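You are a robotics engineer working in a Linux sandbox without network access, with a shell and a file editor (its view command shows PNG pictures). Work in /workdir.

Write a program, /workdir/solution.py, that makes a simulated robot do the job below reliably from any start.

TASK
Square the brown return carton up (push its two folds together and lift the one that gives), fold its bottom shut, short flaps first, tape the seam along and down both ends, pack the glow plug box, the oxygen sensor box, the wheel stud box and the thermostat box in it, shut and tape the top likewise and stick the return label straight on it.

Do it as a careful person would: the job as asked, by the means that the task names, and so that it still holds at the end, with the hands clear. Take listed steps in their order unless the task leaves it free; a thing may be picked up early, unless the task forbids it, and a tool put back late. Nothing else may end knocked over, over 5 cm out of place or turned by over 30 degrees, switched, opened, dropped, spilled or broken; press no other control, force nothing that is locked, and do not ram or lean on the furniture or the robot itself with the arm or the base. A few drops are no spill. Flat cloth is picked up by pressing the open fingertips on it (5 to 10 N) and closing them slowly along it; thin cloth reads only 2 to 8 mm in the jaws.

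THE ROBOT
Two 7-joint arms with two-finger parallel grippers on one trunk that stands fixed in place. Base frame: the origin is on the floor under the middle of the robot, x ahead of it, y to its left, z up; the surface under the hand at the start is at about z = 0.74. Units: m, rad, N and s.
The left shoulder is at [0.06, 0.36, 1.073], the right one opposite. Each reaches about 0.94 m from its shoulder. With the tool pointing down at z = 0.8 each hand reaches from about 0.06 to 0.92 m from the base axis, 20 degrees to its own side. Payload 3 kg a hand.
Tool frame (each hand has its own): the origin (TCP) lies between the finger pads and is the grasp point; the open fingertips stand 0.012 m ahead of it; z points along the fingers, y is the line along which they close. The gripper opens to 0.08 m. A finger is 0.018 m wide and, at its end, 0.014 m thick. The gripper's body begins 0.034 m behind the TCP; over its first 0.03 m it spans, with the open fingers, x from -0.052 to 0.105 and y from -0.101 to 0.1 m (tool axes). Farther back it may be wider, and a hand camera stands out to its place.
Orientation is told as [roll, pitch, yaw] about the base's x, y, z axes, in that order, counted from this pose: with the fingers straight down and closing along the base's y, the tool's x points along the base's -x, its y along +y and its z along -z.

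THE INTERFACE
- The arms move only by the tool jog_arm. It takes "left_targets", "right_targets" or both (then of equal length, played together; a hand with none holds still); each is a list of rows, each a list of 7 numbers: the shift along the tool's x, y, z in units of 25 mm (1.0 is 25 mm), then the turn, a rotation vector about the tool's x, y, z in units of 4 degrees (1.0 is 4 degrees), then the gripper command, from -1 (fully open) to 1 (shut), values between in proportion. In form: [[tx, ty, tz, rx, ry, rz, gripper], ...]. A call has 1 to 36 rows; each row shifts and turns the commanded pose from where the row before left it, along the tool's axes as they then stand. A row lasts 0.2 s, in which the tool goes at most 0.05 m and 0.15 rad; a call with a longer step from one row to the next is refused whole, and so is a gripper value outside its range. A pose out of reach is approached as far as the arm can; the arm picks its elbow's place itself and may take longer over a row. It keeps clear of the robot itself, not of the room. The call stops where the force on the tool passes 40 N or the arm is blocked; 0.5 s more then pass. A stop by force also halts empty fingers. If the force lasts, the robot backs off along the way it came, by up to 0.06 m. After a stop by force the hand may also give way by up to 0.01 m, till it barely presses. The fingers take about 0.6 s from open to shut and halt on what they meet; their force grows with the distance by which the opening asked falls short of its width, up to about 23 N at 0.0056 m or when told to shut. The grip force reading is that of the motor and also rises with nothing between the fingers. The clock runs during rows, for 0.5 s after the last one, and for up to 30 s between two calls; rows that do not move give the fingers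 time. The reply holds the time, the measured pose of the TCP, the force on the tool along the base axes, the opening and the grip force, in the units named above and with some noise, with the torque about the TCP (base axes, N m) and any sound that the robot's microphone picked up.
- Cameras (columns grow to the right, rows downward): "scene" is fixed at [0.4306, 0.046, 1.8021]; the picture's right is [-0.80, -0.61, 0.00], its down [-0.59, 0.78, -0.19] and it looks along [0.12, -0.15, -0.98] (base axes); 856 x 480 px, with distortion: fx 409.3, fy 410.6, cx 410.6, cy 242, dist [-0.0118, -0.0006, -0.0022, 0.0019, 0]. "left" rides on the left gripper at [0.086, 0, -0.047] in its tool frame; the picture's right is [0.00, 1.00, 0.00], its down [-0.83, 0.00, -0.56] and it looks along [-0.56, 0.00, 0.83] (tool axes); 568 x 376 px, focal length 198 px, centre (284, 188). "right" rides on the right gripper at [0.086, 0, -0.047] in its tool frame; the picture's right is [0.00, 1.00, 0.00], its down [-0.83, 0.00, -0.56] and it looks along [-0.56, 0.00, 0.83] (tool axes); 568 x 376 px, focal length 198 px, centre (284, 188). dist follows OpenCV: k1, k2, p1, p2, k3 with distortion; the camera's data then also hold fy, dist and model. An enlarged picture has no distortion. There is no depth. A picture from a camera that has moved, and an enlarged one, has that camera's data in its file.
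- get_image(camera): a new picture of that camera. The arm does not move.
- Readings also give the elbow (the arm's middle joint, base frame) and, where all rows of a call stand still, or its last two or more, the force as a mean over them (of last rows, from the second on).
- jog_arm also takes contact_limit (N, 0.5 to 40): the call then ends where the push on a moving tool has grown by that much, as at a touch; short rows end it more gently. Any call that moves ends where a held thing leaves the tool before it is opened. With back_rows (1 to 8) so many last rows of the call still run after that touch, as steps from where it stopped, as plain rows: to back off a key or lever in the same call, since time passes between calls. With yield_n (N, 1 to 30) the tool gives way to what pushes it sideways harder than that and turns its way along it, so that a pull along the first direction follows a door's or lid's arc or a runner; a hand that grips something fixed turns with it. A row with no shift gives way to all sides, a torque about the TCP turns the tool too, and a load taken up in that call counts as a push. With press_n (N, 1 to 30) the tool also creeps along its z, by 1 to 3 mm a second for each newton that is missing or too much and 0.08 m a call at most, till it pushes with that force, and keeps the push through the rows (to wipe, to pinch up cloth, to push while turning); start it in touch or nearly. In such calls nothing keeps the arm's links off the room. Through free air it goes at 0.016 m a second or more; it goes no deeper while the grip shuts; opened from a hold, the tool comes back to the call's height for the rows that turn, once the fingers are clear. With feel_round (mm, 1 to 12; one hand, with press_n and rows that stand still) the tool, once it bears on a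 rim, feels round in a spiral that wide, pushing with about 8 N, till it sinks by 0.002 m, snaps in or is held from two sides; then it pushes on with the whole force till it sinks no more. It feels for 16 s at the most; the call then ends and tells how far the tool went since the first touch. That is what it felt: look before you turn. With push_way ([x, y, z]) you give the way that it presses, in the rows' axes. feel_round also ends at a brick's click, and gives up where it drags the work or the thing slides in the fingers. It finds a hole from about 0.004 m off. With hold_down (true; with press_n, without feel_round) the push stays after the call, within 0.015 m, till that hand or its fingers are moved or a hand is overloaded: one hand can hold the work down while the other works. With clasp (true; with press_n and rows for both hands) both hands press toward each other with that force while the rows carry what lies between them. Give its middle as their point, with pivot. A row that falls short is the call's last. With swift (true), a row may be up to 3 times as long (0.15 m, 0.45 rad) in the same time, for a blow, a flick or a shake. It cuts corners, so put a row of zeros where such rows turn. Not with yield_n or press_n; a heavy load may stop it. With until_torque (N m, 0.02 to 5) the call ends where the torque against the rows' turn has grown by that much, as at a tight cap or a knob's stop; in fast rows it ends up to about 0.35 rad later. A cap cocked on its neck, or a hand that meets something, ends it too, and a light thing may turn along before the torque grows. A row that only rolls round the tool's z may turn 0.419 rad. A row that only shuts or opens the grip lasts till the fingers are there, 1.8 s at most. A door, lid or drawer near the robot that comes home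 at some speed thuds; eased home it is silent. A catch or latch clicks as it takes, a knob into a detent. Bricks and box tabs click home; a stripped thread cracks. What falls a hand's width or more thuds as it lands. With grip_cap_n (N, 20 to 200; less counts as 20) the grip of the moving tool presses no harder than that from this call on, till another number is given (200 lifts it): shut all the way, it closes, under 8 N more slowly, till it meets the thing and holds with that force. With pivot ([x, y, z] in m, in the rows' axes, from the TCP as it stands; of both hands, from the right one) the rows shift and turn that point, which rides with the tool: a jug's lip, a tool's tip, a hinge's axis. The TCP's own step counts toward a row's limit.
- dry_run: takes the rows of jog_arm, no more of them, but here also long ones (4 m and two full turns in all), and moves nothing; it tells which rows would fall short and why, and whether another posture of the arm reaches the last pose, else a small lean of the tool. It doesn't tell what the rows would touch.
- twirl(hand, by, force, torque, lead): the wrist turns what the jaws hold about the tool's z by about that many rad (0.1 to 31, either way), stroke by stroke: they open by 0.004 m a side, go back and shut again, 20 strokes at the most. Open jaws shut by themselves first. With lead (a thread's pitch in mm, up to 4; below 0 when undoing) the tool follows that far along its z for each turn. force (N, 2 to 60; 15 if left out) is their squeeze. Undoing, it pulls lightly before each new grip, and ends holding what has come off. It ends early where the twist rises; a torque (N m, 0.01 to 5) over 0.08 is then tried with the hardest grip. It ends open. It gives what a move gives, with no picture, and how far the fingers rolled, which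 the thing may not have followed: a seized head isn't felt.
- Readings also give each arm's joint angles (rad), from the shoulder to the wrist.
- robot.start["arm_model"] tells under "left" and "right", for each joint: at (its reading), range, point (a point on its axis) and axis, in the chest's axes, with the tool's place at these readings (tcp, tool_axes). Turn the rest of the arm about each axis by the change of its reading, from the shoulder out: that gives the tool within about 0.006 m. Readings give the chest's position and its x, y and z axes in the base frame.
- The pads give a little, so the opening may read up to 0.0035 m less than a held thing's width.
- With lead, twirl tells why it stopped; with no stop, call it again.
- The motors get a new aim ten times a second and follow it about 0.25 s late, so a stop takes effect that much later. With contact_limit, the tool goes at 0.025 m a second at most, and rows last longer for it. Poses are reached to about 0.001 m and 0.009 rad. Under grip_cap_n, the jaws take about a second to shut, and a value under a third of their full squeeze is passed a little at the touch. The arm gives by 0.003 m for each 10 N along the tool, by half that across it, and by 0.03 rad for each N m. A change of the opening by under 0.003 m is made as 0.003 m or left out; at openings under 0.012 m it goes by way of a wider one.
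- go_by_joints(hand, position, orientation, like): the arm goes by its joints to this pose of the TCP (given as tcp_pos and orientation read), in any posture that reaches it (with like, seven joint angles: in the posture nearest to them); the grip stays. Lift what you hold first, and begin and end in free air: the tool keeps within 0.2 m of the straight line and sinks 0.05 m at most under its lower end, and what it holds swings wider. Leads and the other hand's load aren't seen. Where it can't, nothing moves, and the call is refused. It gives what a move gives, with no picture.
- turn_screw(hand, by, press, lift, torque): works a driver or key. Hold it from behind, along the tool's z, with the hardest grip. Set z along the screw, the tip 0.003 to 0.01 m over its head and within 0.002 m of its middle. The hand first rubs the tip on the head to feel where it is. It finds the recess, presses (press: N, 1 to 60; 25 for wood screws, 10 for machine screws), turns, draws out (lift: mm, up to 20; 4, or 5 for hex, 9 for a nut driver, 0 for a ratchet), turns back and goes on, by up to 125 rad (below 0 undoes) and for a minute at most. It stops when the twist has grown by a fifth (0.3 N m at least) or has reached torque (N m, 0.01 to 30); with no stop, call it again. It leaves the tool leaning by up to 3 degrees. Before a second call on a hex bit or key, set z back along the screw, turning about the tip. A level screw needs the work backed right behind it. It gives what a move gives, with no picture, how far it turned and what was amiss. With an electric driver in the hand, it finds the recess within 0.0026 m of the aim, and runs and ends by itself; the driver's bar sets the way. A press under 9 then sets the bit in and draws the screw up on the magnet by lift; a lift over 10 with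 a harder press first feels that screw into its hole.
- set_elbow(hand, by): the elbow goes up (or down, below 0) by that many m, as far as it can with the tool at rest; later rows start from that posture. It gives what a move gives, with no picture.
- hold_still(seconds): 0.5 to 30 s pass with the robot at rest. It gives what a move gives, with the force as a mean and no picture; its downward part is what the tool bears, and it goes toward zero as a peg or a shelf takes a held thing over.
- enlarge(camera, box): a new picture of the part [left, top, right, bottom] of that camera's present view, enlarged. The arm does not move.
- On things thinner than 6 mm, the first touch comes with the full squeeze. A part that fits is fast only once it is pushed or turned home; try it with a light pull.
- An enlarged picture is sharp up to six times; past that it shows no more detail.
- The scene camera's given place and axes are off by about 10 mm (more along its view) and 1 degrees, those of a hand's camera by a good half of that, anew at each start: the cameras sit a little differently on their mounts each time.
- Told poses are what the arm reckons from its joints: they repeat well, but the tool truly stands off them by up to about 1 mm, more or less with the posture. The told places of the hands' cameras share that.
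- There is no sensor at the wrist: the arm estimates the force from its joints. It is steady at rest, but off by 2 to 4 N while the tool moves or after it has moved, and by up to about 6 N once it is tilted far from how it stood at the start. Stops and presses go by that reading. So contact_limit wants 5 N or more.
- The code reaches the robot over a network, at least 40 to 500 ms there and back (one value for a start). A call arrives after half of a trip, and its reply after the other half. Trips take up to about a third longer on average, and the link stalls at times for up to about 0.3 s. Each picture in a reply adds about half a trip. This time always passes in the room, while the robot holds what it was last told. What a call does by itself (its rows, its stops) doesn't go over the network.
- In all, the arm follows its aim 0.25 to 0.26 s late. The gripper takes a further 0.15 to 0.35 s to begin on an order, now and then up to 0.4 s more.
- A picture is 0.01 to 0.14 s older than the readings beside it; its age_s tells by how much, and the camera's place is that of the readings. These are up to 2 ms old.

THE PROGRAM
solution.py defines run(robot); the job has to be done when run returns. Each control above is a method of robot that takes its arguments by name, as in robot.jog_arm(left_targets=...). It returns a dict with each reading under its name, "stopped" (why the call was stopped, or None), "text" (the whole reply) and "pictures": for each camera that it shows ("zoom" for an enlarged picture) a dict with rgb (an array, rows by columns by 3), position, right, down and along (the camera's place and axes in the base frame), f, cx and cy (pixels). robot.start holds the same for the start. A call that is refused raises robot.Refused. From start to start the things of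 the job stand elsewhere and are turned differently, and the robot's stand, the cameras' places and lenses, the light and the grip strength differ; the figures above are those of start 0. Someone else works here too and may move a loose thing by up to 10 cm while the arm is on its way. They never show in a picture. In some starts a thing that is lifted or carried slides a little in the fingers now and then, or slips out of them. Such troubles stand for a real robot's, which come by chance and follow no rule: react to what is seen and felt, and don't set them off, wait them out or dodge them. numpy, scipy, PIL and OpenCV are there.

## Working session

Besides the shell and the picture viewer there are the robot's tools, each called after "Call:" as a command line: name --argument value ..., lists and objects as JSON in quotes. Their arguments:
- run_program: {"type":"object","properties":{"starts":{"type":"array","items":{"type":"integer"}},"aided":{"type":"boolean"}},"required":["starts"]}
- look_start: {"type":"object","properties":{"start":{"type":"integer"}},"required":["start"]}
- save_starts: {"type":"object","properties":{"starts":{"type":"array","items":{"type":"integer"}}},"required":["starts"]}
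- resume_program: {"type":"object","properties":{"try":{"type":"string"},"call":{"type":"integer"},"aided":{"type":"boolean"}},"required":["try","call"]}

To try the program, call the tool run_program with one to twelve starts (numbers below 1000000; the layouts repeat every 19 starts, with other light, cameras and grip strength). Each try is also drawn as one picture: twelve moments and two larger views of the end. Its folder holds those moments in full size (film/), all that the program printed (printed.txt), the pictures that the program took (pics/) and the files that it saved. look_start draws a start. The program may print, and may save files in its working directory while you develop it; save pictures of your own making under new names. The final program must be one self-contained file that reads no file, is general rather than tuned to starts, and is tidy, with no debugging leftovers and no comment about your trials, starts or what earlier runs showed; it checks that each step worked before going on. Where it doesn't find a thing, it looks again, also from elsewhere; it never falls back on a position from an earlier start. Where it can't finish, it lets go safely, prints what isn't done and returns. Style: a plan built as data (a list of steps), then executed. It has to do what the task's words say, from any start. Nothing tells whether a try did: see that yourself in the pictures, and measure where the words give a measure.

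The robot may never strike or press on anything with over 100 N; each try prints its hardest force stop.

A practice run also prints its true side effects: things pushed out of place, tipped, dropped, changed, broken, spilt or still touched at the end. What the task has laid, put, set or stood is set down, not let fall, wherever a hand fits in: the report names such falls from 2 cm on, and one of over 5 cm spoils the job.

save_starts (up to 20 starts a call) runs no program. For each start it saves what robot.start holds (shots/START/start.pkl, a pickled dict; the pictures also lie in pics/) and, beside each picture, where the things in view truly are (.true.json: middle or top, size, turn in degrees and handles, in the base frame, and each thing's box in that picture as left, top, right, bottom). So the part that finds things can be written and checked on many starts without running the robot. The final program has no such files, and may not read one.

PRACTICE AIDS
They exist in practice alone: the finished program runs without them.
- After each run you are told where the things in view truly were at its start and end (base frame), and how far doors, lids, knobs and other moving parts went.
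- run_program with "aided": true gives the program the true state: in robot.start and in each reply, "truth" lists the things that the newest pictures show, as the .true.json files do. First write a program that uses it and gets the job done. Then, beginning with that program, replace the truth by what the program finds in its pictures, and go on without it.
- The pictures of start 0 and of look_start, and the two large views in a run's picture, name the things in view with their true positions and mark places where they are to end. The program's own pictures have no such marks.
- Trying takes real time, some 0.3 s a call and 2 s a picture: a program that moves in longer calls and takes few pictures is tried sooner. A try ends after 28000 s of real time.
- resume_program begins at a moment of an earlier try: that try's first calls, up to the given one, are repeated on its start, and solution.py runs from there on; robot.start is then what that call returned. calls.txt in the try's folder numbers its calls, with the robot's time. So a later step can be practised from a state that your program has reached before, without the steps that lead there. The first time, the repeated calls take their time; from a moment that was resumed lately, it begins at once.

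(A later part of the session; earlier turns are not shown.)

Call:
run_program --starts '[164,165,166,167,168,169,170,196,179,182]' --aided true

```text
start 164: the program ran to its end; ended at 605 s after 410 calls; force stops 0; side effects: pr gun on the floor; picture: runs/101_start164/film.png
truly, at the start (base frame, m): brown return carton middle [0.596, -0.26, 0.742], turned -98.0 degrees; glow plug box middle [0.579, 0.056, 0.754], turned -21.0 degrees; brown return carton inside top [0.552, -0.253, 0.828], turned -98.0 degrees; oxygen sensor box middle [0.533, 0.187, 0.762], turned 28.0 degrees; wheel stud box middle [0.679, -0.04, 0.76], turned 98.0 degrees; thermostat box middle [0.667, 0.234, 0.765], turned -20.0 degrees; return label middle [0.792, 0.004, 0.815], turned -116.0 degrees; brown return carton front bottom flap middle [0.503, -0.246, 0.742], turned to 0.0 degrees (shut 90.0, open 0.0); brown return carton left bottom flap middle [0.512, -0.212, 0.749], turned to 0.0 degrees (shut 90.0, open 0.0); brown return carton back bottom flap middle [0.478, -0.414, 0.752], turned to 0.0 degrees (shut 90.0, open 0.0); brown return carton left wall middle [0.601, -0.225, 0.749], turned to 2.0 degrees (shut 90.0, open 0.0); brown return carton back wall middle [0.571, -0.428, 0.752], turned to 178.0 degrees (shut 90.0, open 0.0); brown return carton left top flap middle [0.69, -0.238, 0.749], turned to 0.0 degrees (shut 90.0, open 0.0); brown return carton front top flap middle [0.689, -0.274, 0.742], turned to 0.0 degrees (shut 90.0, open 0.0); brown return carton back top flap middle [0.664, -0.442, 0.752], turned to 0.0 degrees (shut 90.0, open 0.0)
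truly, at the end (base frame, m): brown return carton middle [0.487, -0.217, 0.876], turned -82.0 degrees; glow plug box middle [0.613, 0.101, 0.754], turned -21.0 degrees; brown return carton inside top [0.573, -0.205, 0.921], turned -82.0 degrees; oxygen sensor box middle [0.533, 0.187, 0.762], turned 28.0 degrees; wheel stud box middle [0.733, 0.14, 0.76], turned -172.0 degrees; thermostat box middle [0.667, 0.234, 0.765], turned -20.0 degrees; return label middle [0.792, 0.004, 0.815], turned -116.0 degrees; brown return carton left bottom flap middle [0.562, -0.129, 0.924], turned to 88.4 degrees (shut 90.0, open 0.0); brown return carton back bottom flap middle [0.625, -0.201, 0.953], turned to 53.4 degrees (shut 90.0, open 0.0); brown return carton front bottom flap middle [0.521, -0.212, 0.953], turned to 53.4 degrees (shut 90.0, open 0.0); brown return carton left wall middle [0.557, -0.086, 0.876], turned to 88.8 degrees (shut 90.0, open 0.0); brown return carton back wall middle [0.659, -0.197, 0.876], turned to 91.2 degrees (shut 90.0, open 0.0); brown return carton right bottom flap middle [0.584, -0.284, 0.923], turned to 90.7 degrees (shut 90.0, open 0.0); brown return carton left top flap middle [0.557, -0.086, 0.787], turned to -0.0 degrees (shut 90.0, open 0.0); brown return carton right wall middle [0.589, -0.327, 0.876], turned to 88.8 degrees (shut 90.0, open 0.0)
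truly, parts that move: brown return carton front bottom flap turns from 90 (shut) to 0 (open) degrees: 0 at the start, 0 to 90.3 on the way, 53.4 at the end; brown return carton left bottom flap turns from 90 (shut) to 0 (open) degrees: 0 at the start, -0.9 to 140.9 on the way, 88.4 at the end; brown return carton back bottom flap turns from 90 (shut) to 0 (open) degrees: 0 at the start, 0 to 90.3 on the way, 53.4 at the end; brown return carton left wall turns from 90 (shut) to 0 (open) degrees: 2 at the start, 2 to 133.9 on the way, 88.8 at the end; brown return carton back wall turns from 90 (shut) to 0 (open) degrees: 178 at the start, 46.1 to 178 on the way, 91.2 at the end; brown return carton left top flap turns from 90 (shut) to 0 (open) degrees: 0 at the start, 0 to 0 on the way, -0 at the end; brown return carton front top flap turns from 90 (shut) to 0 (open) degrees: 0 at the start, -0.6 to 1.6 on the way, 1.3 at the end; brown return carton back top flap turns from 90 (shut) to 0 (open) degrees: 0 at the start, 0 to 2.6 on the way, 0.2 at the end

start 165: the program ran to its end; ended at 688 s after 460 calls; force stops 1, the hardest at 49 N; side effects: pr gun on the floor; picture: runs/101_start165/film.png
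truly, at the start (base frame, m): brown return carton middle [0.702, -0.158, 0.742], turned -113.0 degrees; glow plug box middle [0.691, 0.306, 0.754], turned -58.0 degrees; brown return carton inside top [0.66, -0.141, 0.828], turned -113.0 degrees; oxygen sensor box middle [0.644, 0.052, 0.762], turned 179.0 degrees; wheel stud box middle [0.585, 0.16, 0.76], turned -109.0 degrees; thermostat box middle [0.715, 0.186, 0.765], turned -84.0 degrees; return label middle [0.851, 0.106, 0.815], turned -86.0 degrees; brown return carton back wall middle [0.637, -0.315, 0.752], turned to 178.0 degrees (shut 90.0, open 0.0); brown return carton back bottom flap middle [0.55, -0.279, 0.752], turned to 0.0 degrees (shut 90.0, open 0.0); brown return carton front bottom flap middle [0.615, -0.122, 0.742], turned to 0.0 degrees (shut 90.0, open 0.0); brown return carton left bottom flap middle [0.632, -0.091, 0.749], turned to 0.0 degrees (shut 90.0, open 0.0); brown return carton left wall middle [0.715, -0.125, 0.749], turned to 2.0 degrees (shut 90.0, open 0.0); brown return carton back top flap middle [0.723, -0.351, 0.752], turned to 0.0 degrees (shut 90.0, open 0.0); brown return carton front top flap middle [0.788, -0.194, 0.742], turned to 0.0 degrees (shut 90.0, open 0.0); brown return carton left top flap middle [0.798, -0.16, 0.749], turned to 0.0 degrees (shut 90.0, open 0.0); label feeder middle [0.877, 0.108, 0.777], turned -86.0 degrees
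truly, at the end (base frame, m): brown return carton middle [0.54, -0.175, 0.876], turned -82.0 degrees; glow plug box middle [0.691, 0.306, 0.754], turned -58.0 degrees; brown return carton inside top [0.626, -0.163, 0.921], turned -82.0 degrees; oxygen sensor box middle [0.58, 0.26, 0.762], turned 180.0 degrees; wheel stud box middle [0.585, 0.16, 0.76], turned -109.0 degrees; thermostat box middle [0.715, 0.186, 0.765], turned -84.0 degrees; return label middle [0.851, 0.106, 0.815], turned -86.0 degrees; brown return carton left bottom flap middle [0.614, -0.089, 0.923], turned to 90.0 degrees (shut 90.0, open 0.0); brown return carton front bottom flap middle [0.582, -0.169, 0.927], turned to 90.2 degrees (shut 90.0, open 0.0); brown return carton back bottom flap middle [0.67, -0.164, 0.927], turned to 90.3 degrees (shut 90.0, open 0.0); brown return carton left wall middle [0.61, -0.046, 0.876], turned to 87.7 degrees (shut 90.0, open 0.0); brown return carton right bottom flap middle [0.638, -0.244, 0.923], turned to 90.0 degrees (shut 90.0, open 0.0); brown return carton back wall middle [0.713, -0.158, 0.876], turned to 92.3 degrees (shut 90.0, open 0.0); brown return carton right wall middle [0.642, -0.287, 0.876], turned to 87.7 degrees (shut 90.0, open 0.0); brown return carton left top flap middle [0.61, -0.046, 0.787], turned to 0.0 degrees (shut 90.0, open 0.0)
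truly, parts that move: brown return carton back wall turns from 90 (shut) to 0 (open) degrees: 178 at the start, 45.8 to 178 on the way, 92.3 at the end; brown return carton back bottom flap turns from 90 (shut) to 0 (open) degrees: 0 at the start, 0 to 90.3 on the way, 90.3 at the end; brown return carton front bottom flap turns from 90 (shut) to 0 (open) degrees: 0 at the start, 0 to 90.3 on the way, 90.2 at the end; brown return carton left bottom flap turns from 90 (shut) to 0 (open) degrees: 0 at the start, -1.3 to 145.2 on the way, 90 at the end; brown return carton left wall turns from 90 (shut) to 0 (open) degrees: 2 at the start, 2 to 134.2 on the way, 87.7 at the end; brown return carton back top flap turns from 90 (shut) to 0 (open) degrees: 0 at the start, -0.1 to 1.4 on the way, 0.7 at the end; brown return carton front top flap turns from 90 (shut) to 0 (open) degrees: 0 at the start, 0 to 1.3 on the way, 1 at the end; brown return carton left top flap turns from 90 (shut) to 0 (open) degrees: 0 at the start, 0 to 0 on the way, 0 at the end

start 166: the program ran to its end; ended at 415 s after 303 calls; force stops 1, the hardest at 40 N; side effects: pr gun is still touched; picture: runs/101_start166/film.png
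truly, at the start (base frame, m): brown return carton middle [0.567, -0.111, 0.742], turned -81.0 degrees; glow plug box middle [0.603, 0.12, 0.754], turned -102.0 degrees; brown return carton inside top [0.523, -0.118, 0.828], turned -81.0 degrees; oxygen sensor box middle [0.524, 0.293, 0.762], turned -149.0 degrees; wheel stud box middle [0.646, 0.28, 0.76], turned -98.0 degrees; thermostat box middle [0.512, 0.183, 0.765], turned 178.0 degrees; return label middle [0.737, 0.144, 0.815], turned -100.0 degrees; brown return carton back bottom flap middle [0.501, -0.294, 0.752], turned to 0.0 degrees (shut 90.0, open 0.0); brown return carton front bottom flap middle [0.475, -0.126, 0.742], turned to 0.0 degrees (shut 90.0, open 0.0); brown return carton left bottom flap middle [0.473, -0.091, 0.749], turned to 0.0 degrees (shut 90.0, open 0.0); brown return carton back wall middle [0.594, -0.279, 0.752], turned to 178.0 degrees (shut 90.0, open 0.0); brown return carton left wall middle [0.562, -0.077, 0.749], turned to 2.0 degrees (shut 90.0, open 0.0); brown return carton back top flap middle [0.687, -0.264, 0.752], turned to 0.0 degrees (shut 90.0, open 0.0); brown return carton front top flap middle [0.66, -0.097, 0.742], turned to 0.0 degrees (shut 90.0, open 0.0); brown return carton left top flap middle [0.651, -0.062, 0.749], turned to 0.0 degrees (shut 90.0, open 0.0); label feeder middle [0.763, 0.139, 0.777], turned -100.0 degrees
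truly, at the end (base frame, m): brown return carton middle [0.468, -0.192, 0.876], turned -94.0 degrees; glow plug box middle [0.587, 0.164, 0.754], turned -11.0 degrees; brown return carton inside top [0.555, -0.198, 0.921], turned -94.0 degrees; oxygen sensor box middle [0.524, 0.293, 0.762], turned -149.0 degrees; wheel stud box middle [0.646, 0.28, 0.76], turned -98.0 degrees; thermostat box middle [0.464, 0.38, 0.765], turned 179.0 degrees; return label middle [0.737, 0.144, 0.815], turned -100.0 degrees; red tape gun middle [0.561, -0.48, 1.142], turned 83.0 degrees; brown return carton right bottom flap middle [0.548, -0.274, 0.923], turned to 90.7 degrees (shut 90.0, open 0.0); brown return carton right wall middle [0.547, -0.317, 0.876], turned to 92.0 degrees (shut 90.0, open 0.0); brown return carton back bottom flap middle [0.608, -0.196, 0.953], turned to 52.9 degrees (shut 90.0, open 0.0); brown return carton front bottom flap middle [0.503, -0.194, 0.953], turned to 52.7 degrees (shut 90.0, open 0.0); brown return carton right top flap middle [0.546, -0.317, 0.787], turned to 0.0 degrees (shut 90.0, open 0.0); brown return carton back wall middle [0.642, -0.198, 0.876], turned to 88.0 degrees (shut 90.0, open 0.0)
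truly, parts that move: brown return carton back bottom flap turns from 90 (shut) to 0 (open) degrees: 0 at the start, 0 to 90.3 on the way, 52.9 at the end; brown return carton front bottom flap turns from 90 (shut) to 0 (open) degrees: 0 at the start, 0 to 90.3 on the way, 52.7 at the end; brown return carton left bottom flap turns from 90 (shut) to 0 (open) degrees: 0 at the start, -0.8 to 141.3 on the way, 88.9 at the end; brown return carton back wall turns from 90 (shut) to 0 (open) degrees: 178 at the start, 46.5 to 178 on the way, 88 at the end; brown return carton left wall turns from 90 (shut) to 0 (open) degrees: 2 at the start, 2 to 133.5 on the way, 92 at the end; brown return carton back top flap turns from 90 (shut) to 0 (open) degrees: 0 at the start, 0 to 0.6 on the way, 0.5 at the end; brown return carton front top flap turns from 90 (shut) to 0 (open) degrees: 0 at the start, 0 to 1 on the way, 1 at the end; brown return carton left top flap turns from 90 (shut) to 0 (open) degrees: 0 at the start, 0 to 0 on the way, -0 at the end

start 167: the program ran to its end; ended at 1454 s after 860 calls; force stops 0; side effects: none; picture: runs/101_start167/film.png
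truly, at the start (base frame, m): brown return carton middle [0.563, -0.284, 0.742], turned -77.0 degrees; glow plug box middle [0.519, -0.042, 0.754], turned -88.0 degrees; brown return carton inside top [0.52, -0.295, 0.828], turned -77.0 degrees; oxygen sensor box middle [0.62, -0.094, 0.762], turned -2.0 degrees; wheel stud box middle [0.536, 0.118, 0.76], turned -141.0 degrees; thermostat box middle [0.668, -0.004, 0.765], turned 104.0 degrees; return label middle [0.783, 0.01, 0.815], turned -99.0 degrees; brown return carton back bottom flap middle [0.511, -0.471, 0.752], turned to 0.0 degrees (shut 90.0, open 0.0); brown return carton back wall middle [0.603, -0.449, 0.752], turned to 178.0 degrees (shut 90.0, open 0.0); brown return carton front bottom flap middle [0.472, -0.306, 0.742], turned to 0.0 degrees (shut 90.0, open 0.0); brown return carton left bottom flap middle [0.468, -0.271, 0.749], turned to 0.0 degrees (shut 90.0, open 0.0); brown return carton left wall middle [0.555, -0.25, 0.749], turned to 2.0 degrees (shut 90.0, open 0.0); brown return carton back top flap middle [0.694, -0.428, 0.752], turned to 0.0 degrees (shut 90.0, open 0.0); brown return carton front top flap middle [0.655, -0.262, 0.742], turned to 0.0 degrees (shut 90.0, open 0.0); brown return carton left top flap middle [0.643, -0.229, 0.749], turned to 0.0 degrees (shut 90.0, open 0.0); label feeder middle [0.808, 0.006, 0.777], turned -99.0 degrees
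truly, at the end (base frame, m): brown return carton middle [0.658, -0.176, 0.792], turned -82.0 degrees; return label middle [0.53, -0.189, 0.845], turned -172.0 degrees
truly, parts that move: brown return carton back bottom flap turns from 90 (shut) to 0 (open) degrees: 0 at the start, 0 to 90.3 on the way, 90 at the end; brown return carton back wall turns from 90 (shut) to 0 (open) degrees: 178 at the start, 45.3 to 178 on the way, 91.5 at the end; brown return carton front bottom flap turns from 90 (shut) to 0 (open) degrees: 0 at the start, 0 to 90.3 on the way, 90 at the end; brown return carton left bottom flap turns from 90 (shut) to 0 (open) degrees: 0 at the start, -0.5 to 146.4 on the way, 89.7 at the end; brown return carton left wall turns from 90 (shut) to 0 (open) degrees: 2 at the start, 2 to 134.7 on the way, 88.5 at the end; brown return carton back top flap turns from 90 (shut) to 0 (open) degrees: 0 at the start, -94.8 to 90.3 on the way, 90.2 at the end; brown return carton front top flap turns from 90 (shut) to 0 (open) degrees: 0 at the start, -74.4 to 90.3 on the way, 90.1 at the end; brown return carton left top flap turns from 90 (shut) to 0 (open) degrees: 0 at the start, -82.5 to 97.3 on the way, 89.9 at the end

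start 168: the program ran to its end; ended at 589 s after 414 calls; force stops 0; side effects: pr gun on the floor; picture: runs/101_start168/film.png
truly, at the start (base frame, m): brown return carton middle [0.597, -0.182, 0.742], turned -89.0 degrees; glow plug box middle [0.622, 0.156, 0.754], turned -122.0 degrees; brown return carton inside top [0.552, -0.183, 0.828], turned -89.0 degrees; oxygen sensor box middle [0.657, 0.015, 0.762], turned -176.0 degrees; wheel stud box middle [0.697, 0.277, 0.76], turned -57.0 degrees; thermostat box middle [0.534, 0.049, 0.765], turned 1.0 degrees; return label middle [0.771, 0.076, 0.815], turned -74.0 degrees; brown return carton back wall middle [0.6, -0.352, 0.752], turned to 178.0 degrees (shut 90.0, open 0.0); brown return carton back top flap middle [0.694, -0.35, 0.752], turned to 0.0 degrees (shut 90.0, open 0.0); brown return carton back bottom flap middle [0.507, -0.353, 0.752], turned to 0.0 degrees (shut 90.0, open 0.0); brown return carton left wall middle [0.596, -0.147, 0.749], turned to 2.0 degrees (shut 90.0, open 0.0); brown return carton front top flap middle [0.691, -0.18, 0.742], turned to 0.0 degrees (shut 90.0, open 0.0); brown return carton front bottom flap middle [0.503, -0.184, 0.742], turned to 0.0 degrees (shut 90.0, open 0.0); label feeder middle [0.796, 0.083, 0.777], turned -74.0 degrees; brown return carton left top flap middle [0.686, -0.145, 0.749], turned to 0.0 degrees (shut 90.0, open 0.0); brown return carton left bottom flap middle [0.506, -0.148, 0.749], turned to 0.0 degrees (shut 90.0, open 0.0)
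truly, at the end (base frame, m): brown return carton middle [0.486, -0.226, 0.876], turned -81.0 degrees; glow plug box middle [0.615, 0.16, 0.754], turned -77.0 degrees; brown return carton inside top [0.572, -0.213, 0.921], turned -81.0 degrees; oxygen sensor box middle [0.572, 0.281, 0.762], turned -175.0 degrees; wheel stud box middle [0.697, 0.277, 0.76], turned -57.0 degrees; thermostat box middle [0.514, 0.187, 0.765], turned 14.0 degrees; return label middle [0.771, 0.076, 0.815], turned -74.0 degrees; brown return carton left bottom flap middle [0.559, -0.139, 0.923], turned to 90.0 degrees (shut 90.0, open 0.0); brown return carton back bottom flap middle [0.616, -0.212, 0.927], turned to 90.3 degrees (shut 90.0, open 0.0); brown return carton left wall middle [0.554, -0.096, 0.876], turned to 88.1 degrees (shut 90.0, open 0.0); brown return carton front bottom flap middle [0.529, -0.22, 0.927], turned to 90.2 degrees (shut 90.0, open 0.0); brown return carton back wall middle [0.658, -0.206, 0.876], turned to 91.9 degrees (shut 90.0, open 0.0); brown return carton right bottom flap middle [0.585, -0.294, 0.923], turned to 90.0 degrees (shut 90.0, open 0.0); brown return carton left top flap middle [0.554, -0.096, 0.787], turned to 0.0 degrees (shut 90.0, open 0.0)
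truly, parts that move: brown return carton back wall turns from 90 (shut) to 0 (open) degrees: 178 at the start, 45.6 to 178 on the way, 91.9 at the end; brown return carton back top flap turns from 90 (shut) to 0 (open) degrees: 0 at the start, 0 to 2.2 on the way, 0.9 at the end; brown return carton back bottom flap turns from 90 (shut) to 0 (open) degrees: 0 at the start, 0 to 90.3 on the way, 90.3 at the end; brown return carton left wall turns from 90 (shut) to 0 (open) degrees: 2 at the start, 2 to 134.4 on the way, 88.1 at the end; brown return carton front top flap turns from 90 (shut) to 0 (open) degrees: 0 at the start, -0.2 to 1 on the way, 0.9 at the end; brown return carton front bottom flap turns from 90 (shut) to 0 (open) degrees: 0 at the start, 0 to 90.3 on the way, 90.2 at the end; brown return carton left top flap turns from 90 (shut) to 0 (open) degrees: 0 at the start, 0 to 0 on the way, 0 at the end; brown return carton left bottom flap turns from 90 (shut) to 0 (open) degrees: 0 at the start, -0.8 to 147.7 on the way, 90 at the end

start 169: the program ran to its end; ended at 1208 s after 739 calls; force stops 0; side effects: none; picture: runs/101_start169/film.png
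truly, at the start (base frame, m): glow plug box middle [0.691, 0.201, 0.754], turned 16.0 degrees; brown return carton inside top [0.538, -0.273, 0.828], turned -66.0 degrees; oxygen sensor box middle [0.645, -0.014, 0.762], turned 30.0 degrees; wheel stud box middle [0.556, 0.102, 0.76], turned -56.0 degrees; thermostat box middle [0.699, 0.107, 0.765], turned 90.0 degrees; return label middle [0.823, 0.013, 0.815], turned -105.0 degrees; brown return carton left bottom flap middle [0.482, -0.26, 0.749], turned to 0.0 degrees (shut 90.0, open 0.0); brown return carton front bottom flap middle [0.493, -0.293, 0.742], turned to 0.0 degrees (shut 90.0, open 0.0); brown return carton left wall middle [0.564, -0.223, 0.749], turned to 2.0 degrees (shut 90.0, open 0.0); brown return carton back bottom flap middle [0.563, -0.448, 0.752], turned to 0.0 degrees (shut 90.0, open 0.0); brown return carton right bottom flap middle [0.581, -0.479, 0.745], turned to -0.0 degrees (shut 90.0, open 0.0); brown return carton back wall middle [0.649, -0.409, 0.752], turned to 178.0 degrees (shut 90.0, open 0.0); brown return carton left top flap middle [0.646, -0.186, 0.749], turned to 0.0 degrees (shut 90.0, open 0.0); brown return carton right wall middle [0.663, -0.442, 0.745], turned to 2.0 degrees (shut 90.0, open 0.0); brown return carton front top flap middle [0.664, -0.216, 0.742], turned to 0.0 degrees (shut 90.0, open 0.0); brown return carton back top flap middle [0.734, -0.371, 0.752], turned to 0.0 degrees (shut 90.0, open 0.0)
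truly, at the end (base frame, m): brown return carton middle [0.659, -0.176, 0.792], turned -83.0 degrees; glow plug box middle [0.57, -0.113, 0.761], turned -172.0 degrees; brown return carton inside top [0.573, -0.188, 0.748], turned -83.0 degrees; oxygen sensor box middle [0.584, -0.271, 0.77], turned 6.0 degrees; wheel stud box middle [0.552, -0.189, 0.764], turned -172.0 degrees; thermostat box middle [0.695, -0.008, 0.765], turned 124.0 degrees; return label middle [0.823, 0.013, 0.815], turned -105.0 degrees; brown return carton right top flap middle [0.595, -0.342, 0.869], turned to -45.8 degrees (shut 90.0, open 0.0); brown return carton back top flap middle [0.454, -0.209, 0.869], turned to -53.1 degrees (shut 90.0, open 0.0)
truly, parts that move: brown return carton left bottom flap turns from 90 (shut) to 0 (open) degrees: 0 at the start, -0.8 to 143.5 on the way, 89.9 at the end; brown return carton front bottom flap turns from 90 (shut) to 0 (open) degrees: 0 at the start, 0 to 90.3 on the way, 90.1 at the end; brown return carton left wall turns from 90 (shut) to 0 (open) degrees: 2 at the start, 2 to 134.3 on the way, 87.9 at the end; brown return carton back bottom flap turns from 90 (shut) to 0 (open) degrees: 0 at the start, 0 to 90.3 on the way, 90.2 at the end; brown return carton right bottom flap turns from 90 (shut) to 0 (open) degrees: -0 at the start, -0 to 150.1 on the way, 89.9 at the end; brown return carton back wall turns from 90 (shut) to 0 (open) degrees: 178 at the start, 45.7 to 178 on the way, 92.1 at the end; brown return carton left top flap turns from 90 (shut) to 0 (open) degrees: 0 at the start, -81.7 to 0.1 on the way, -44.3 at the end; brown return carton right wall turns from 90 (shut) to 0 (open) degrees: 2 at the start, 2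 to 134.3 on the way, 87.9 at the end

start 170: the program ran to its end; ended at 1623 s after 1025 calls; force stops 0; side effects: none; picture: runs/101_start170/film.png
truly, at the start (base frame, m): brown return carton middle [0.715, -0.202, 0.742], turned -88.0 degrees; glow plug box middle [0.56, -0.023, 0.754], turned 100.0 degrees; brown return carton inside top [0.671, -0.203, 0.828], turned -88.0 degrees; oxygen sensor box middle [0.707, 0.001, 0.762], turned -104.0 degrees; wheel stud box middle [0.623, 0.236, 0.76], turned -153.0 degrees; thermostat box middle [0.721, 0.183, 0.765], turned -163.0 degrees; return label middle [0.829, 0.089, 0.815], turned -117.0 degrees; brown return carton back bottom flap middle [0.626, -0.374, 0.752], turned to 0.0 degrees (shut 90.0, open 0.0); brown return carton back wall middle [0.72, -0.372, 0.752], turned to 178.0 degrees (shut 90.0, open 0.0); brown return carton front bottom flap middle [0.622, -0.204, 0.742], turned to 0.0 degrees (shut 90.0, open 0.0); brown return carton left bottom flap middle [0.625, -0.169, 0.749], turned to 0.0 degrees (shut 90.0, open 0.0); brown return carton left wall middle [0.714, -0.167, 0.749], turned to 2.0 degrees (shut 90.0, open 0.0); brown return carton back top flap middle [0.814, -0.369, 0.752], turned to 0.0 degrees (shut 90.0, open 0.0); label feeder middle [0.852, 0.077, 0.777], turned -117.0 degrees; brown return carton front top flap middle [0.809, -0.199, 0.742], turned to 0.0 degrees (shut 90.0, open 0.0); brown return carton left top flap middle [0.804, -0.164, 0.749], turned to 0.0 degrees (shut 90.0, open 0.0)
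truly, at the end (base frame, m): brown return carton middle [0.729, -0.221, 0.792], turned -81.0 degrees; glow plug box middle [0.638, -0.161, 0.761], turned 11.0 degrees; brown return carton inside top [0.643, -0.233, 0.748], turned -81.0 degrees; oxygen sensor box middle [0.65, -0.309, 0.77], turned -170.0 degrees; wheel stud box middle [0.623, -0.234, 0.763], turned 99.0 degrees; thermostat box middle [0.69, -0.224, 0.768], turned -170.0 degrees; return label middle [0.829, 0.089, 0.815], turned -117.0 degrees; red tape gun middle [0.645, -0.055, 0.817], turned 76.0 degrees; brown return carton left top flap middle [0.632, -0.157, 0.839], turned to 90.0 degrees (shut 90.0, open 0.0); brown return carton left wall middle [0.625, -0.114, 0.792], turned to 89.2 degrees (shut 90.0, open 0.0); brown return carton back top flap middle [0.6, -0.242, 0.843], turned to 90.3 degrees (shut 90.0, open 0.0); brown return carton front top flap middle [0.686, -0.227, 0.843], turned to 90.3 degrees (shut 90.0, open 0.0)
truly, parts that move: brown return carton back bottom flap turns from 90 (shut) to 0 (open) degrees: 0 at the start, 0 to 90.3 on the way, 90 at the end; brown return carton back wall turns from 90 (shut) to 0 (open) degrees: 178 at the start, 46 to 178 on the way, 90.8 at the end; brown return carton front bottom flap turns from 90 (shut) to 0 (open) degrees: 0 at the start, 0 to 90.3 on the way, 90 at the end; brown return carton left bottom flap turns from 90 (shut) to 0 (open) degrees: 0 at the start, -1.4 to 147.6 on the way, 89.7 at the end; brown return carton left wall turns from 90 (shut) to 0 (open) degrees: 2 at the start, 2 to 134 on the way, 89.2 at the end; brown return carton back top flap turns from 90 (shut) to 0 (open) degrees: 0 at the start, -94.3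 to 90.3 on the way, 90.3 at the end; brown return carton front top flap turns from 90 (shut) to 0 (open) degrees: 0 at the start, -75 to 90.3 on the way, 90.3 at the end; brown return carton left top flap turns from 90 (shut) to 0 (open) degrees: 0 at the start, -84.1 to 100.7 on the way, 90 at the end

start 196: the program ran to its end; ended at 1464 s after 796 calls; force stops 0; side effects: pr gun is still touched; picture: runs/101_start196/film.png
truly, at the start (base frame, m): brown return carton middle [0.404, -0.193, 0.742], turned -86.0 degrees; glow plug box middle [0.305, 0.076, 0.754], turned 74.0 degrees; brown return carton inside top [0.36, -0.196, 0.828], turned -86.0 degrees; oxygen sensor box middle [0.425, 0.05, 0.762], turned -93.0 degrees; wheel stud box middle [0.359, 0.182, 0.76], turned -179.0 degrees; thermostat box middle [0.408, 0.255, 0.765], turned 1.0 degrees; return label middle [0.555, 0.095, 0.815], turned -90.0 degrees; label feeder middle [0.581, 0.095, 0.777], turned -90.0 degrees; brown return carton back top flap middle [0.508, -0.357, 0.752], turned to 0.0 degrees (shut 90.0, open 0.0); brown return carton back wall middle [0.415, -0.363, 0.752], turned to 178.0 degrees (shut 90.0, open 0.0); brown return carton front top flap middle [0.498, -0.187, 0.742], turned to 0.0 degrees (shut 90.0, open 0.0); brown return carton left top flap middle [0.492, -0.152, 0.749], turned to 0.0 degrees (shut 90.0, open 0.0); brown return carton back bottom flap middle [0.321, -0.368, 0.752], turned to 0.0 degrees (shut 90.0, open 0.0); red tape gun middle [0.464, -0.588, 0.769], turned 5.0 degrees; leaflet middle [0.829, -0.25, 0.873], turned -90.0 degrees; brown return carton left wall middle [0.402, -0.158, 0.749], turned to 2.0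 degrees (shut 90.0, open 0.0)
truly, at the end (base frame, m): brown return carton middle [0.573, -0.238, 0.792], turned -88.0 degrees; glow plug box middle [0.489, -0.168, 0.761], turned 6.0 degrees; brown return carton inside top [0.487, -0.241, 0.748], turned -88.0 degrees; oxygen sensor box middle [0.484, -0.324, 0.77], turned 179.0 degrees; wheel stud box middle [0.464, -0.241, 0.763], turned 93.0 degrees; thermostat box middle [0.531, -0.24, 0.768], turned -88.0 degrees; return label middle [0.555, 0.095, 0.815], turned -90.0 degrees; red tape gun middle [0.419, -0.595, 1.137], turned 92.0 degrees
truly, parts that move: brown return carton back top flap turns from 90 (shut) to 0 (open) degrees: 0 at the start, -95.2 to 90.3 on the way, 50.9 at the end; brown return carton back wall turns from 90 (shut) to 0 (open) degrees: 178 at the start, 47 to 178 on the way, 91.5 at the end; brown return carton front top flap turns from 90 (shut) to 0 (open) degrees: 0 at the start, -74.6 to 90.3 on the way, 52.7 at the end; brown return carton left top flap turns from 90 (shut) to 0 (open) degrees: 0 at the start, -84.4 to 101.7 on the way, 88.5 at the end; brown return carton back bottom flap turns from 90 (shut) to 0 (open) degrees: 0 at the start, 0 to 90.3 on the way, 90 at the end; brown return carton left wall turns from 90 (shut) to 0 (open) degrees: 2 at the start, 2 to 133 on the way, 88.6 at the end; brown return carton left bottom flap turns from 90 (shut) to 0 (open) degrees: 0 at the start, -0.8 to 150.1 on the way, 89.7 at the end; brown return carton front bottom flap turns from 90 (shut) to 0 (open) degrees: 0 at the start, 0 to 90.3 on the way, 90 at the end

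start 179: the program ran to its end; ended at 1681 s after 922 calls; force stops 0; side effects: none; picture: runs/101_start179/film.png
truly, at the start (base frame, m): brown return carton middle [0.742, -0.166, 0.742], turned -93.0 degrees; glow plug box middle [0.603, 0.112, 0.754], turned -115.0 degrees; brown return carton inside top [0.698, -0.164, 0.828], turned -93.0 degrees; oxygen sensor box middle [0.635, 0.235, 0.762], turned -16.0 degrees; wheel stud box middle [0.738, 0.109, 0.76], turned 43.0 degrees; thermostat box middle [0.726, 0.011, 0.765], turned -116.0 degrees; return label middle [0.874, 0.045, 0.815], turned -105.0 degrees; brown return carton back bottom flap middle [0.64, -0.331, 0.752], turned to 0.0 degrees (shut 90.0, open 0.0); brown return carton front bottom flap middle [0.649, -0.161, 0.742], turned to 0.0 degrees (shut 90.0, open 0.0); brown return carton left bottom flap middle [0.654, -0.126, 0.749], turned to 0.0 degrees (shut 90.0, open 0.0); brown return carton back wall middle [0.734, -0.336, 0.752], turned to 178.0 degrees (shut 90.0, open 0.0); brown return carton left wall middle [0.744, -0.131, 0.749], turned to 2.0 degrees (shut 90.0, open 0.0); brown return carton back top flap middle [0.827, -0.341, 0.752], turned to 0.0 degrees (shut 90.0, open 0.0); brown return carton front top flap middle [0.836, -0.171, 0.742], turned to 0.0 degrees (shut 90.0, open 0.0); brown return carton left top flap middle [0.834, -0.136, 0.749], turned to 0.0 degrees (shut 90.0, open 0.0); label feeder middle [0.9, 0.039, 0.777], turned -105.0 degrees
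truly, at the end (base frame, m): brown return carton middle [0.734, -0.135, 0.792], turned -82.0 degrees; return label middle [0.608, -0.155, 0.845], turned -172.0 degrees
truly, parts that move: brown return carton back bottom flap turns from 90 (shut) to 0 (open) degrees: 0 at the start, 0 to 90.3 on the way, 90 at the end; brown return carton front bottom flap turns from 90 (shut) to 0 (open) degrees: 0 at the start, 0 to 90.3 on the way, 90 at the end; brown return carton left bottom flap turns from 90 (shut) to 0 (open) degrees: 0 at the start, -0.8 to 146.7 on the way, 89.7 at the end; brown return carton back wall turns from 90 (shut) to 0 (open) degrees: 178 at the start, 45.6 to 178 on the way, 91.3 at the end; brown return carton left wall turns from 90 (shut) to 0 (open) degrees: 2 at the start, 2 to 134.4 on the way, 88.7 at the end; brown return carton back top flap turns from 90 (shut) to 0 (open) degrees: 0 at the start, -94.8 to 90.3 on the way, 90.1 at the end; brown return carton front top flap turns from 90 (shut) to 0 (open) degrees: 0 at the start, -71.4 to 90.3 on the way, 90.1 at the end; brown return carton left top flap turns from 90 (shut) to 0 (open) degrees: 0 at the start, -83.6 to 97.4 on the way, 89.9 at the end

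start 182: the program ran to its end; ended at 571 s after 413 calls; force stops 0; side effects: pr gun on the floor; picture: runs/101_start182/film.png
truly, at the start (base frame, m): brown return carton middle [0.447, -0.119, 0.742], turned -76.0 degrees; glow plug box middle [0.549, 0.073, 0.754], turned 160.0 degrees; brown return carton inside top [0.404, -0.129, 0.828], turned -76.0 degrees; oxygen sensor box middle [0.541, 0.168, 0.762], turned 164.0 degrees; wheel stud box middle [0.408, 0.153, 0.76], turned 14.0 degrees; thermostat box middle [0.533, 0.304, 0.765], turned -162.0 degrees; return label middle [0.689, 0.082, 0.815], turned -118.0 degrees; brown return carton back top flap middle [0.579, -0.261, 0.752], turned to 0.0 degrees (shut 90.0, open 0.0); brown return carton back wall middle [0.488, -0.284, 0.752], turned to 178.0 degrees (shut 90.0, open 0.0); brown return carton front top flap middle [0.539, -0.096, 0.742], turned to 0.0 degrees (shut 90.0, open 0.0); leaflet middle [0.936, -0.191, 0.873], turned -87.0 degrees; brown return carton left top flap middle [0.527, -0.063, 0.749], turned to 0.0 degrees (shut 90.0, open 0.0); label feeder middle [0.712, 0.069, 0.777], turned -118.0 degrees; red tape gun middle [0.633, -0.507, 0.769], turned 32.0 degrees; brown return carton left wall middle [0.439, -0.085, 0.749], turned to 2.0 degrees (shut 90.0, open 0.0); brown return carton back bottom flap middle [0.397, -0.306, 0.752], turned to 0.0 degrees (shut 90.0, open 0.0)
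truly, at the end (base frame, m): brown return carton middle [0.407, -0.195, 0.876], turned -108.0 degrees; glow plug box middle [0.673, 0.261, 0.754], turned 161.0 degrees; brown return carton inside top [0.489, -0.222, 0.921], turned -108.0 degrees; oxygen sensor box middle [0.541, 0.168, 0.762], turned 164.0 degrees; wheel stud box middle [0.408, 0.153, 0.76], turned 14.0 degrees; thermostat box middle [0.533, 0.304, 0.765], turned -162.0 degrees; return label middle [0.689, 0.082, 0.815], turned -118.0 degrees; brown return carton left bottom flap middle [0.516, -0.145, 0.924], turned to 88.9 degrees (shut 90.0, open 0.0); brown return carton front bottom flap middle [0.44, -0.206, 0.953], turned to 53.4 degrees (shut 90.0, open 0.0); brown return carton back bottom flap middle [0.54, -0.233, 0.953], turned to 53.4 degrees (shut 90.0, open 0.0); brown return carton left wall middle [0.528, -0.104, 0.876], turned to 92.1 degrees (shut 90.0, open 0.0); brown return carton back wall middle [0.573, -0.244, 0.876], turned to 87.9 degrees (shut 90.0, open 0.0); brown return carton right bottom flap middle [0.464, -0.293, 0.922], turned to 91.3 degrees (shut 90.0, open 0.0); brown return carton left top flap middle [0.528, -0.104, 0.787], turned to 0.0 degrees (shut 90.0, open 0.0)
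truly, parts that move: brown return carton back top flap turns from 90 (shut) to 0 (open) degrees: 0 at the start, 0 to 1.7 on the way, 1 at the end; brown return carton back wall turns from 90 (shut) to 0 (open) degrees: 178 at the start, 45.4 to 178 on the way, 87.9 at the end; brown return carton front top flap turns from 90 (shut) to 0 (open) degrees: 0 at the start, -0.5 to 0.9 on the way, 0.9 at the end; brown return carton left top flap turns from 90 (shut) to 0 (open) degrees: 0 at the start, 0 to 0 on the way, 0 at the end; brown return carton left wall turns from 90 (shut) to 0 (open) degrees: 2 at the start, 2 to 134.6 on the way, 92.1 at the end; brown return carton back bottom flap turns from 90 (shut) to 0 (open) degrees: 0 at the start, 0 to 90.3 on the way, 53.4 at the end; brown return carton left bottom flap turns from 90 (shut) to 0 (open) degrees: 0 at the start, -1.3 to 143.7 on the way, 88.9 at the end; brown return carton front bottom flap turns from 90 (shut) to 0 (open) degrees: 0 at the start, 0 to 90.3 on the way, 53.4 at the end
```

```bash
cd /workdir; dev/OV
```

```text
##### 101_start164
#81 stopped in row 1 (left hand): the held thing left the tool
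TROUBLE the roller does not meet the carton where it should
#276 heard: thud | stopped in row 4 (right hand): the held thing left the tool
#277 heard: thud, thud, thud
#286 !dry_run right hand would fall short: row 2, 3, 4, 5, 6 (row 2: joint 5, 6 at its end ; short by 0.019 m and 0.349 rad; anoth
 by joints right
#287 right hand: row 4 (row 4: joint 5, 6 at its end ; short by 0.018 m and 0.017 rad)
TROUBLE the tape gun is nowhere to be seen
TROUBLE the tape gun is nowhere to be seen
TROUBLE the tape gun is nowhere to be seen
TROUBLE the tape gun is nowhere to be seen
RuntimeError: TIRED
END 410 t=605
##### 101_start165
TROUBLE INJECTED bottom 2: the held thing left the tool
#264 stopped in row 10 (right hand): F passed its limit at 49 N (hand on the other arm)
#274 heard: thud, thud
TROUBLE the tape gun is nowhere to be seen
TROUBLE the tape gun is nowhere to be seen
TROUBLE the tape gun is nowhere to be seen
TROUBLE the tape gun is nowhere to be seen
RuntimeError: TIRED
END 460 t=687
##### 101_start166
#58 stopped in row 4 (left hand): the held thing left the tool
#104 stopped in row 6 (left hand): F changed
#246 stopped in row 15 (left hand): F passed its limit at 40 N 
#255 !dry_run right hand would fall short: row 1, 2, 3, 4, 5, 6 (row 1: joint 5, 6 at its end ; short by 0.009 m and 0.0 rad; anot
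 by joints right
#256 right hand: row 2 (row 2: joint 5, 6 at its end ; short by 0.008 m and 0.0 rad)
 REFUSED go_by_joints it found no way there; nothing moved
TROUBLE the right hand finds no way to its goal
#260 right hand: row 2 (row 2: joint 5, 6 at its end ; short by 0.018 m and 0.017 rad)
#262 right hand: row 1 (row 1: joint 5, 6 at its end ; short by 0.011 m and 0.017 rad)
#268 !dry_run right hand would fall short: row 2, 3, 4, 5, 6 (row 2: joint 5, 6 at its end ; short by 0.013 m and 0.297 rad; anoth
 by joints right
#269 right hand: row 1 (row 1: joint 5, 6 at its end ; short by 0.018 m and 0.017 rad)
 REFUSED go_by_joints it found no way there; nothing moved
TROUBLE the right hand finds no way to its goal
#273 right hand: row 2 (row 2: joint 5, 6 at its end ; short by 0.018 m and 0.017 rad)
#275 right hand: row 1 (row 1: joint 5, 6 at its end ; short by 0.011 m and 0.017 rad)
#283 !dry_run right hand would fall short: row 2, 3, 4, 5, 6 (row 2: joint 5, 6 at its end ; short by 0.017 m and 0.297 rad; anoth
 by joints right
#284 right hand: row 1 (row 1: joint 5, 6 at its end ; short by 0.018 m and 0.017 rad)
 REFUSED go_by_joints it found no way there; nothing moved
TROUBLE the right hand finds no way to its goal
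#288 right hand: row 1 (row 1: joint 5, 6 at its end ; short by 0.008 m and 0.0 rad)
#290 right hand: row 1 (row 1: joint 5, 6 at its end ; short by 0.009 m and 0.017 rad)
#296 !dry_run right hand would fall short: row 2, 3, 4, 5, 6 (row 2: joint 5, 6 at its end ; short by 0.02 m and 0.314 rad; anothe
 by joints right
#297 right hand: row 1 (row 1: joint 5, 6 at its end ; short by 0.018 m and 0.017 rad)
 REFUSED go_by_joints it found no way there; nothing moved
TROUBLE the right hand finds no way to its goal
RuntimeError: TIRED
END 299 t=415
##### 101_start167
#382 MOVED glow plug box [ -8 -28 0] -1
TROUBLE there is no room to take the glow plug box
TROUBLE INJECTED top 3: the held thing left the tool
#703 [-84 131 44] yaw 95 tilt 93 ('err', [1, 1, -4], 90)
 tip_gun
#734 [-2 35 27] yaw -39 tilt 0 ('err', [1, 0, -1], 0)
 carry_gun_home
#765 [ 2 0 26] yaw 10 tilt 0 ('err', [2, 0, -2], 0)
label (array([-1., 2., 0.]), np.float64(0.2))
END 860 t=1454
##### 101_start168
#286 !hold_still heard: thud
TROUBLE INJECTED bottom 2: the held thing left the tool
TROUBLE the tape gun is nowhere to be seen
TROUBLE the tape gun is nowhere to be seen
TROUBLE the tape gun is nowhere to be seen
TROUBLE the tape gun is nowhere to be seen
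RuntimeError: TIRED
END 414 t=589
##### 101_start169
TROUBLE INJECTED bottom 1: the held thing left the tool
#219 !dry_run right hand would fall short: row 3, 4, 5, 6 (row 3: joint 5, 6 at its end ; short by 0.008 m and 0.209 rad; another 
 by joints right
#240 [-81 17 47] yaw 103 tilt 93 ('err', [0, 1, -1], 90)
 tip_gun
#246 stopped in row 4 (right hand): the held thing left the tool
#274 [-82 17 46] yaw 103 tilt 92 ('err', [1, 1, -2], 90)
 tip_gun
#282 stopped in row 10 (right hand): the held thing left the tool
#312 [ 65 125 27] yaw 112 tilt 5 ('err', [1, 0, -1], 0)
 nudge_gun
#342 [-31 28 27] yaw 112 tilt 5 ('err', [2, 0, -1], 0)
 carry_gun_home
#371 [ 4 1 27] yaw 1 tilt 0 ('err', [1, 0, -1], 0)
#656 heard: thud | stopped in row 14 (left hand): the held thing left the tool
TROUBLE there is no room to take the thermostat box
TROUBLE there is no room to take the thermostat box
TROUBLE there is no room to take the thermostat box
TROUBLE there is no room to take the thermostat box
RuntimeError: TIRED
END 739 t=1208
##### 101_start170
#57 stopped in row 1 (left hand): the held thing left the tool
#188 MOVED carton [ 3 -12 0] -1
TROUBLE INJECTED top 1: the held thing left the tool
#603 !dry_run right hand would fall short: row 3, 4, 5, 6 (row 3: joint 5, 6 at its end ; short by 0.007 m and 0.175 rad; another 
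 by joints right
#624 [-131 150 85] yaw 97 tilt 95 ('err', [2, 1, -1], 90)
 tip_gun
#655 [19 22 29] yaw -47 tilt 1 ('err', [1, 0, 0], 0)
 carry_gun_home
#686 [ 2 0 28] yaw 7 tilt 1 ('err', [1, 0, 0], 0)
#724 stopped in row 5 (right hand): the held thing left the tool
#754 [ -9 -18 28] yaw 18 tilt 1 ('err', [1, 0, 0], 0)
 carry_gun_home
#783 [ 3 0 28] yaw 7 tilt 1 ('err', [1, 0, 0], 0)
#876 stopped in row 22 (right hand): the held thing left the tool
#906 [-185 580 73] yaw 84 tilt 92 ('err', [1, 0, 0], 90)
 nudge_gun
#937 [-118 569 75] yaw 77 tilt 92 ('err', [1, 0, -1], 90)
 nudge_gun
TROUBLE the hand does not get at the tape gun
#965 [-115 568 75] yaw 76 tilt 100 ('err', [4, 0, -1], 90)
 nudge_gun
TROUBLE the hand does not get at the tape gun
#993 [-118 569 75] yaw 77 tilt 92 ('err', [1, 0, -1], 90)
 nudge_gun
TROUBLE the hand does not get at the tape gun
#1023 [-118 569 75] yaw 77 tilt 92 ('err', [0, 0, -1], 90)
 nudge_gun
TROUBLE the hand does not get at the tape gun
RuntimeError: TIRED
END 1025 t=1620
##### 101_start179
#89 heard: thud | stopped in row 9 (left hand): the held thing left the tool
TROUBLE the thermostat box was not where it had been seen
TROUBLE INJECTED bottom 1: the held thing left the tool
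#309 !dry_run right hand would fall short: row 3, 4, 5, 6 (row 3: joint 5, 6 at its end ; short by 0.007 m and 0.175 rad; another 
 by joints right
#330 [-29 4 47] yaw 110 tilt 92 ('err', [0, 1, -1], 90)
 tip_gun
#361 [-6 34 28] yaw -36 tilt 1 ('err', [1, 0, 0], 0)
 carry_gun_home
#392 [ 2 0 27] yaw 13 tilt 1 ('err', [1, 0, -1], 0)
label (array([7., 2., 0.]), np.float64(-0.1))
END 922 t=1681
##### 101_start182
TROUBLE INJECTED bottom 1: the held thing left the tool
#215 !dry_run right hand would fall short: row 3, 4, 5, 6 (row 3: joint 5, 6 at its end ; short by 0.006 m and 0.14 rad; another p
 by joints right
#236 [-60 45 86] yaw 90 tilt 93 ('err', [1, 0, 0], 90)
 nudge_gun
TROUBLE there is nothing firm under the fingers
#281 [-103 -29 45] yaw 92 tilt 92 ('err', [2, 1, -3], 90)
 tip_gun
#289 heard: thud, thud, thud | stopped in row 13 (right hand): the held thing left the tool
TROUBLE the tape gun is nowhere to be seen
TROUBLE the tape gun is nowhere to be seen
TROUBLE the tape gun is nowhere to be seen
TROUBLE the tape gun is nowhere to be seen
RuntimeError: TIRED
END 413 t=570
##### 101_start196
#143 MOVED carton [ 1 -12 0] 0
#436 stopped in row 3 (left hand): the held thing left the tool
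#465 stopped in row 4 (left hand): the held thing left the tool
TROUBLE INJECTED top 1: the held thing left the tool
#606 !dry_run right hand would fall short: row 3, 4, 5, 6 (row 3: joint 5, 6 at its end ; short by 0.004 m and 0.07 rad; another p
 by joints right
#627 [37 28 87] yaw 89 tilt 91 ('err', [1, 0, 0], 90)
 tip_gun
#659 [ 3 17 29] yaw -18 tilt 1 ('err', [1, 0, 0], 0)
 carry_gun_home
#668 stopped in row 6 (right hand): F changed
#690 [ 1 0 28] yaw 6 tilt 1 ('err', [1, 0, 0], 0)
TROUBLE the roller does not meet the carton where it should
#750 !dry_run right hand would fall short: row 3, 4, 5, 6 (row 3: joint 5, 6 at its end ; short by 0.01 m and 0.593 rad; another p
 by joints right
 REFUSED go_by_joints it found no way there; nothing moved
TROUBLE the right hand finds no way to its goal
#755 right hand: row 2 (row 2: joint 5, 6 at its end ; short by 0.015 m and 0.0 rad)
#757 right hand: row 1 (row 1: joint 5, 6 at its end ; short by 0.016 m and 0.0 rad)
#763 !dry_run right hand would fall short: row 2, 3, 4, 5, 6 (row 2: joint 5, 6 at its end ; short by 0.007 m and 0.332 rad; anoth
 by joints right
#764 right hand: row 1 (row 1: joint 5, 6 at its end ; short by 0.013 m and 0.0 rad)
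 REFUSED go_by_joints it found no way there; nothing moved
TROUBLE the right hand finds no way to its goal
#768 right hand: row 1 (row 1: joint 5, 6 at its end ; short by 0.01 m and 0.017 rad)
#770 right hand: row 1 (row 1: joint 5, 6 at its end ; short by 0.011 m and 0.017 rad)
#776 !dry_run right hand would fall short: row 2, 3, 4, 5, 6 (row 2: joint 5, 6 at its end ; short by 0.008 m and 0.332 rad; anoth
 by joints right
#777 right hand: row 1 (row 1: joint 5, 6 at its end ; short by 0.013 m and 0.0 rad)
 REFUSED go_by_joints it found no way there; nothing moved
TROUBLE the right hand finds no way to its goal
#781 right hand: row 1 (row 1: joint 5, 6 at its end ; short by 0.01 m and 0.017 rad)
#783 right hand: row 1 (row 1: joint 5, 6 at its end ; short by 0.011 m and 0.017 rad)
#789 !dry_run right hand would fall short: row 2, 3, 4, 5, 6 (row 2: joint 5, 6 at its end ; short by 0.012 m and 0.384 rad; anoth
 by joints right
#790 right hand: row 1 (row 1: joint 5, 6 at its end ; short by 0.013 m and 0.0 rad)
 REFUSED go_by_joints it found no way there; nothing moved
TROUBLE the right hand finds no way to its goal
RuntimeError: TIRED
END 792 t=1462
```

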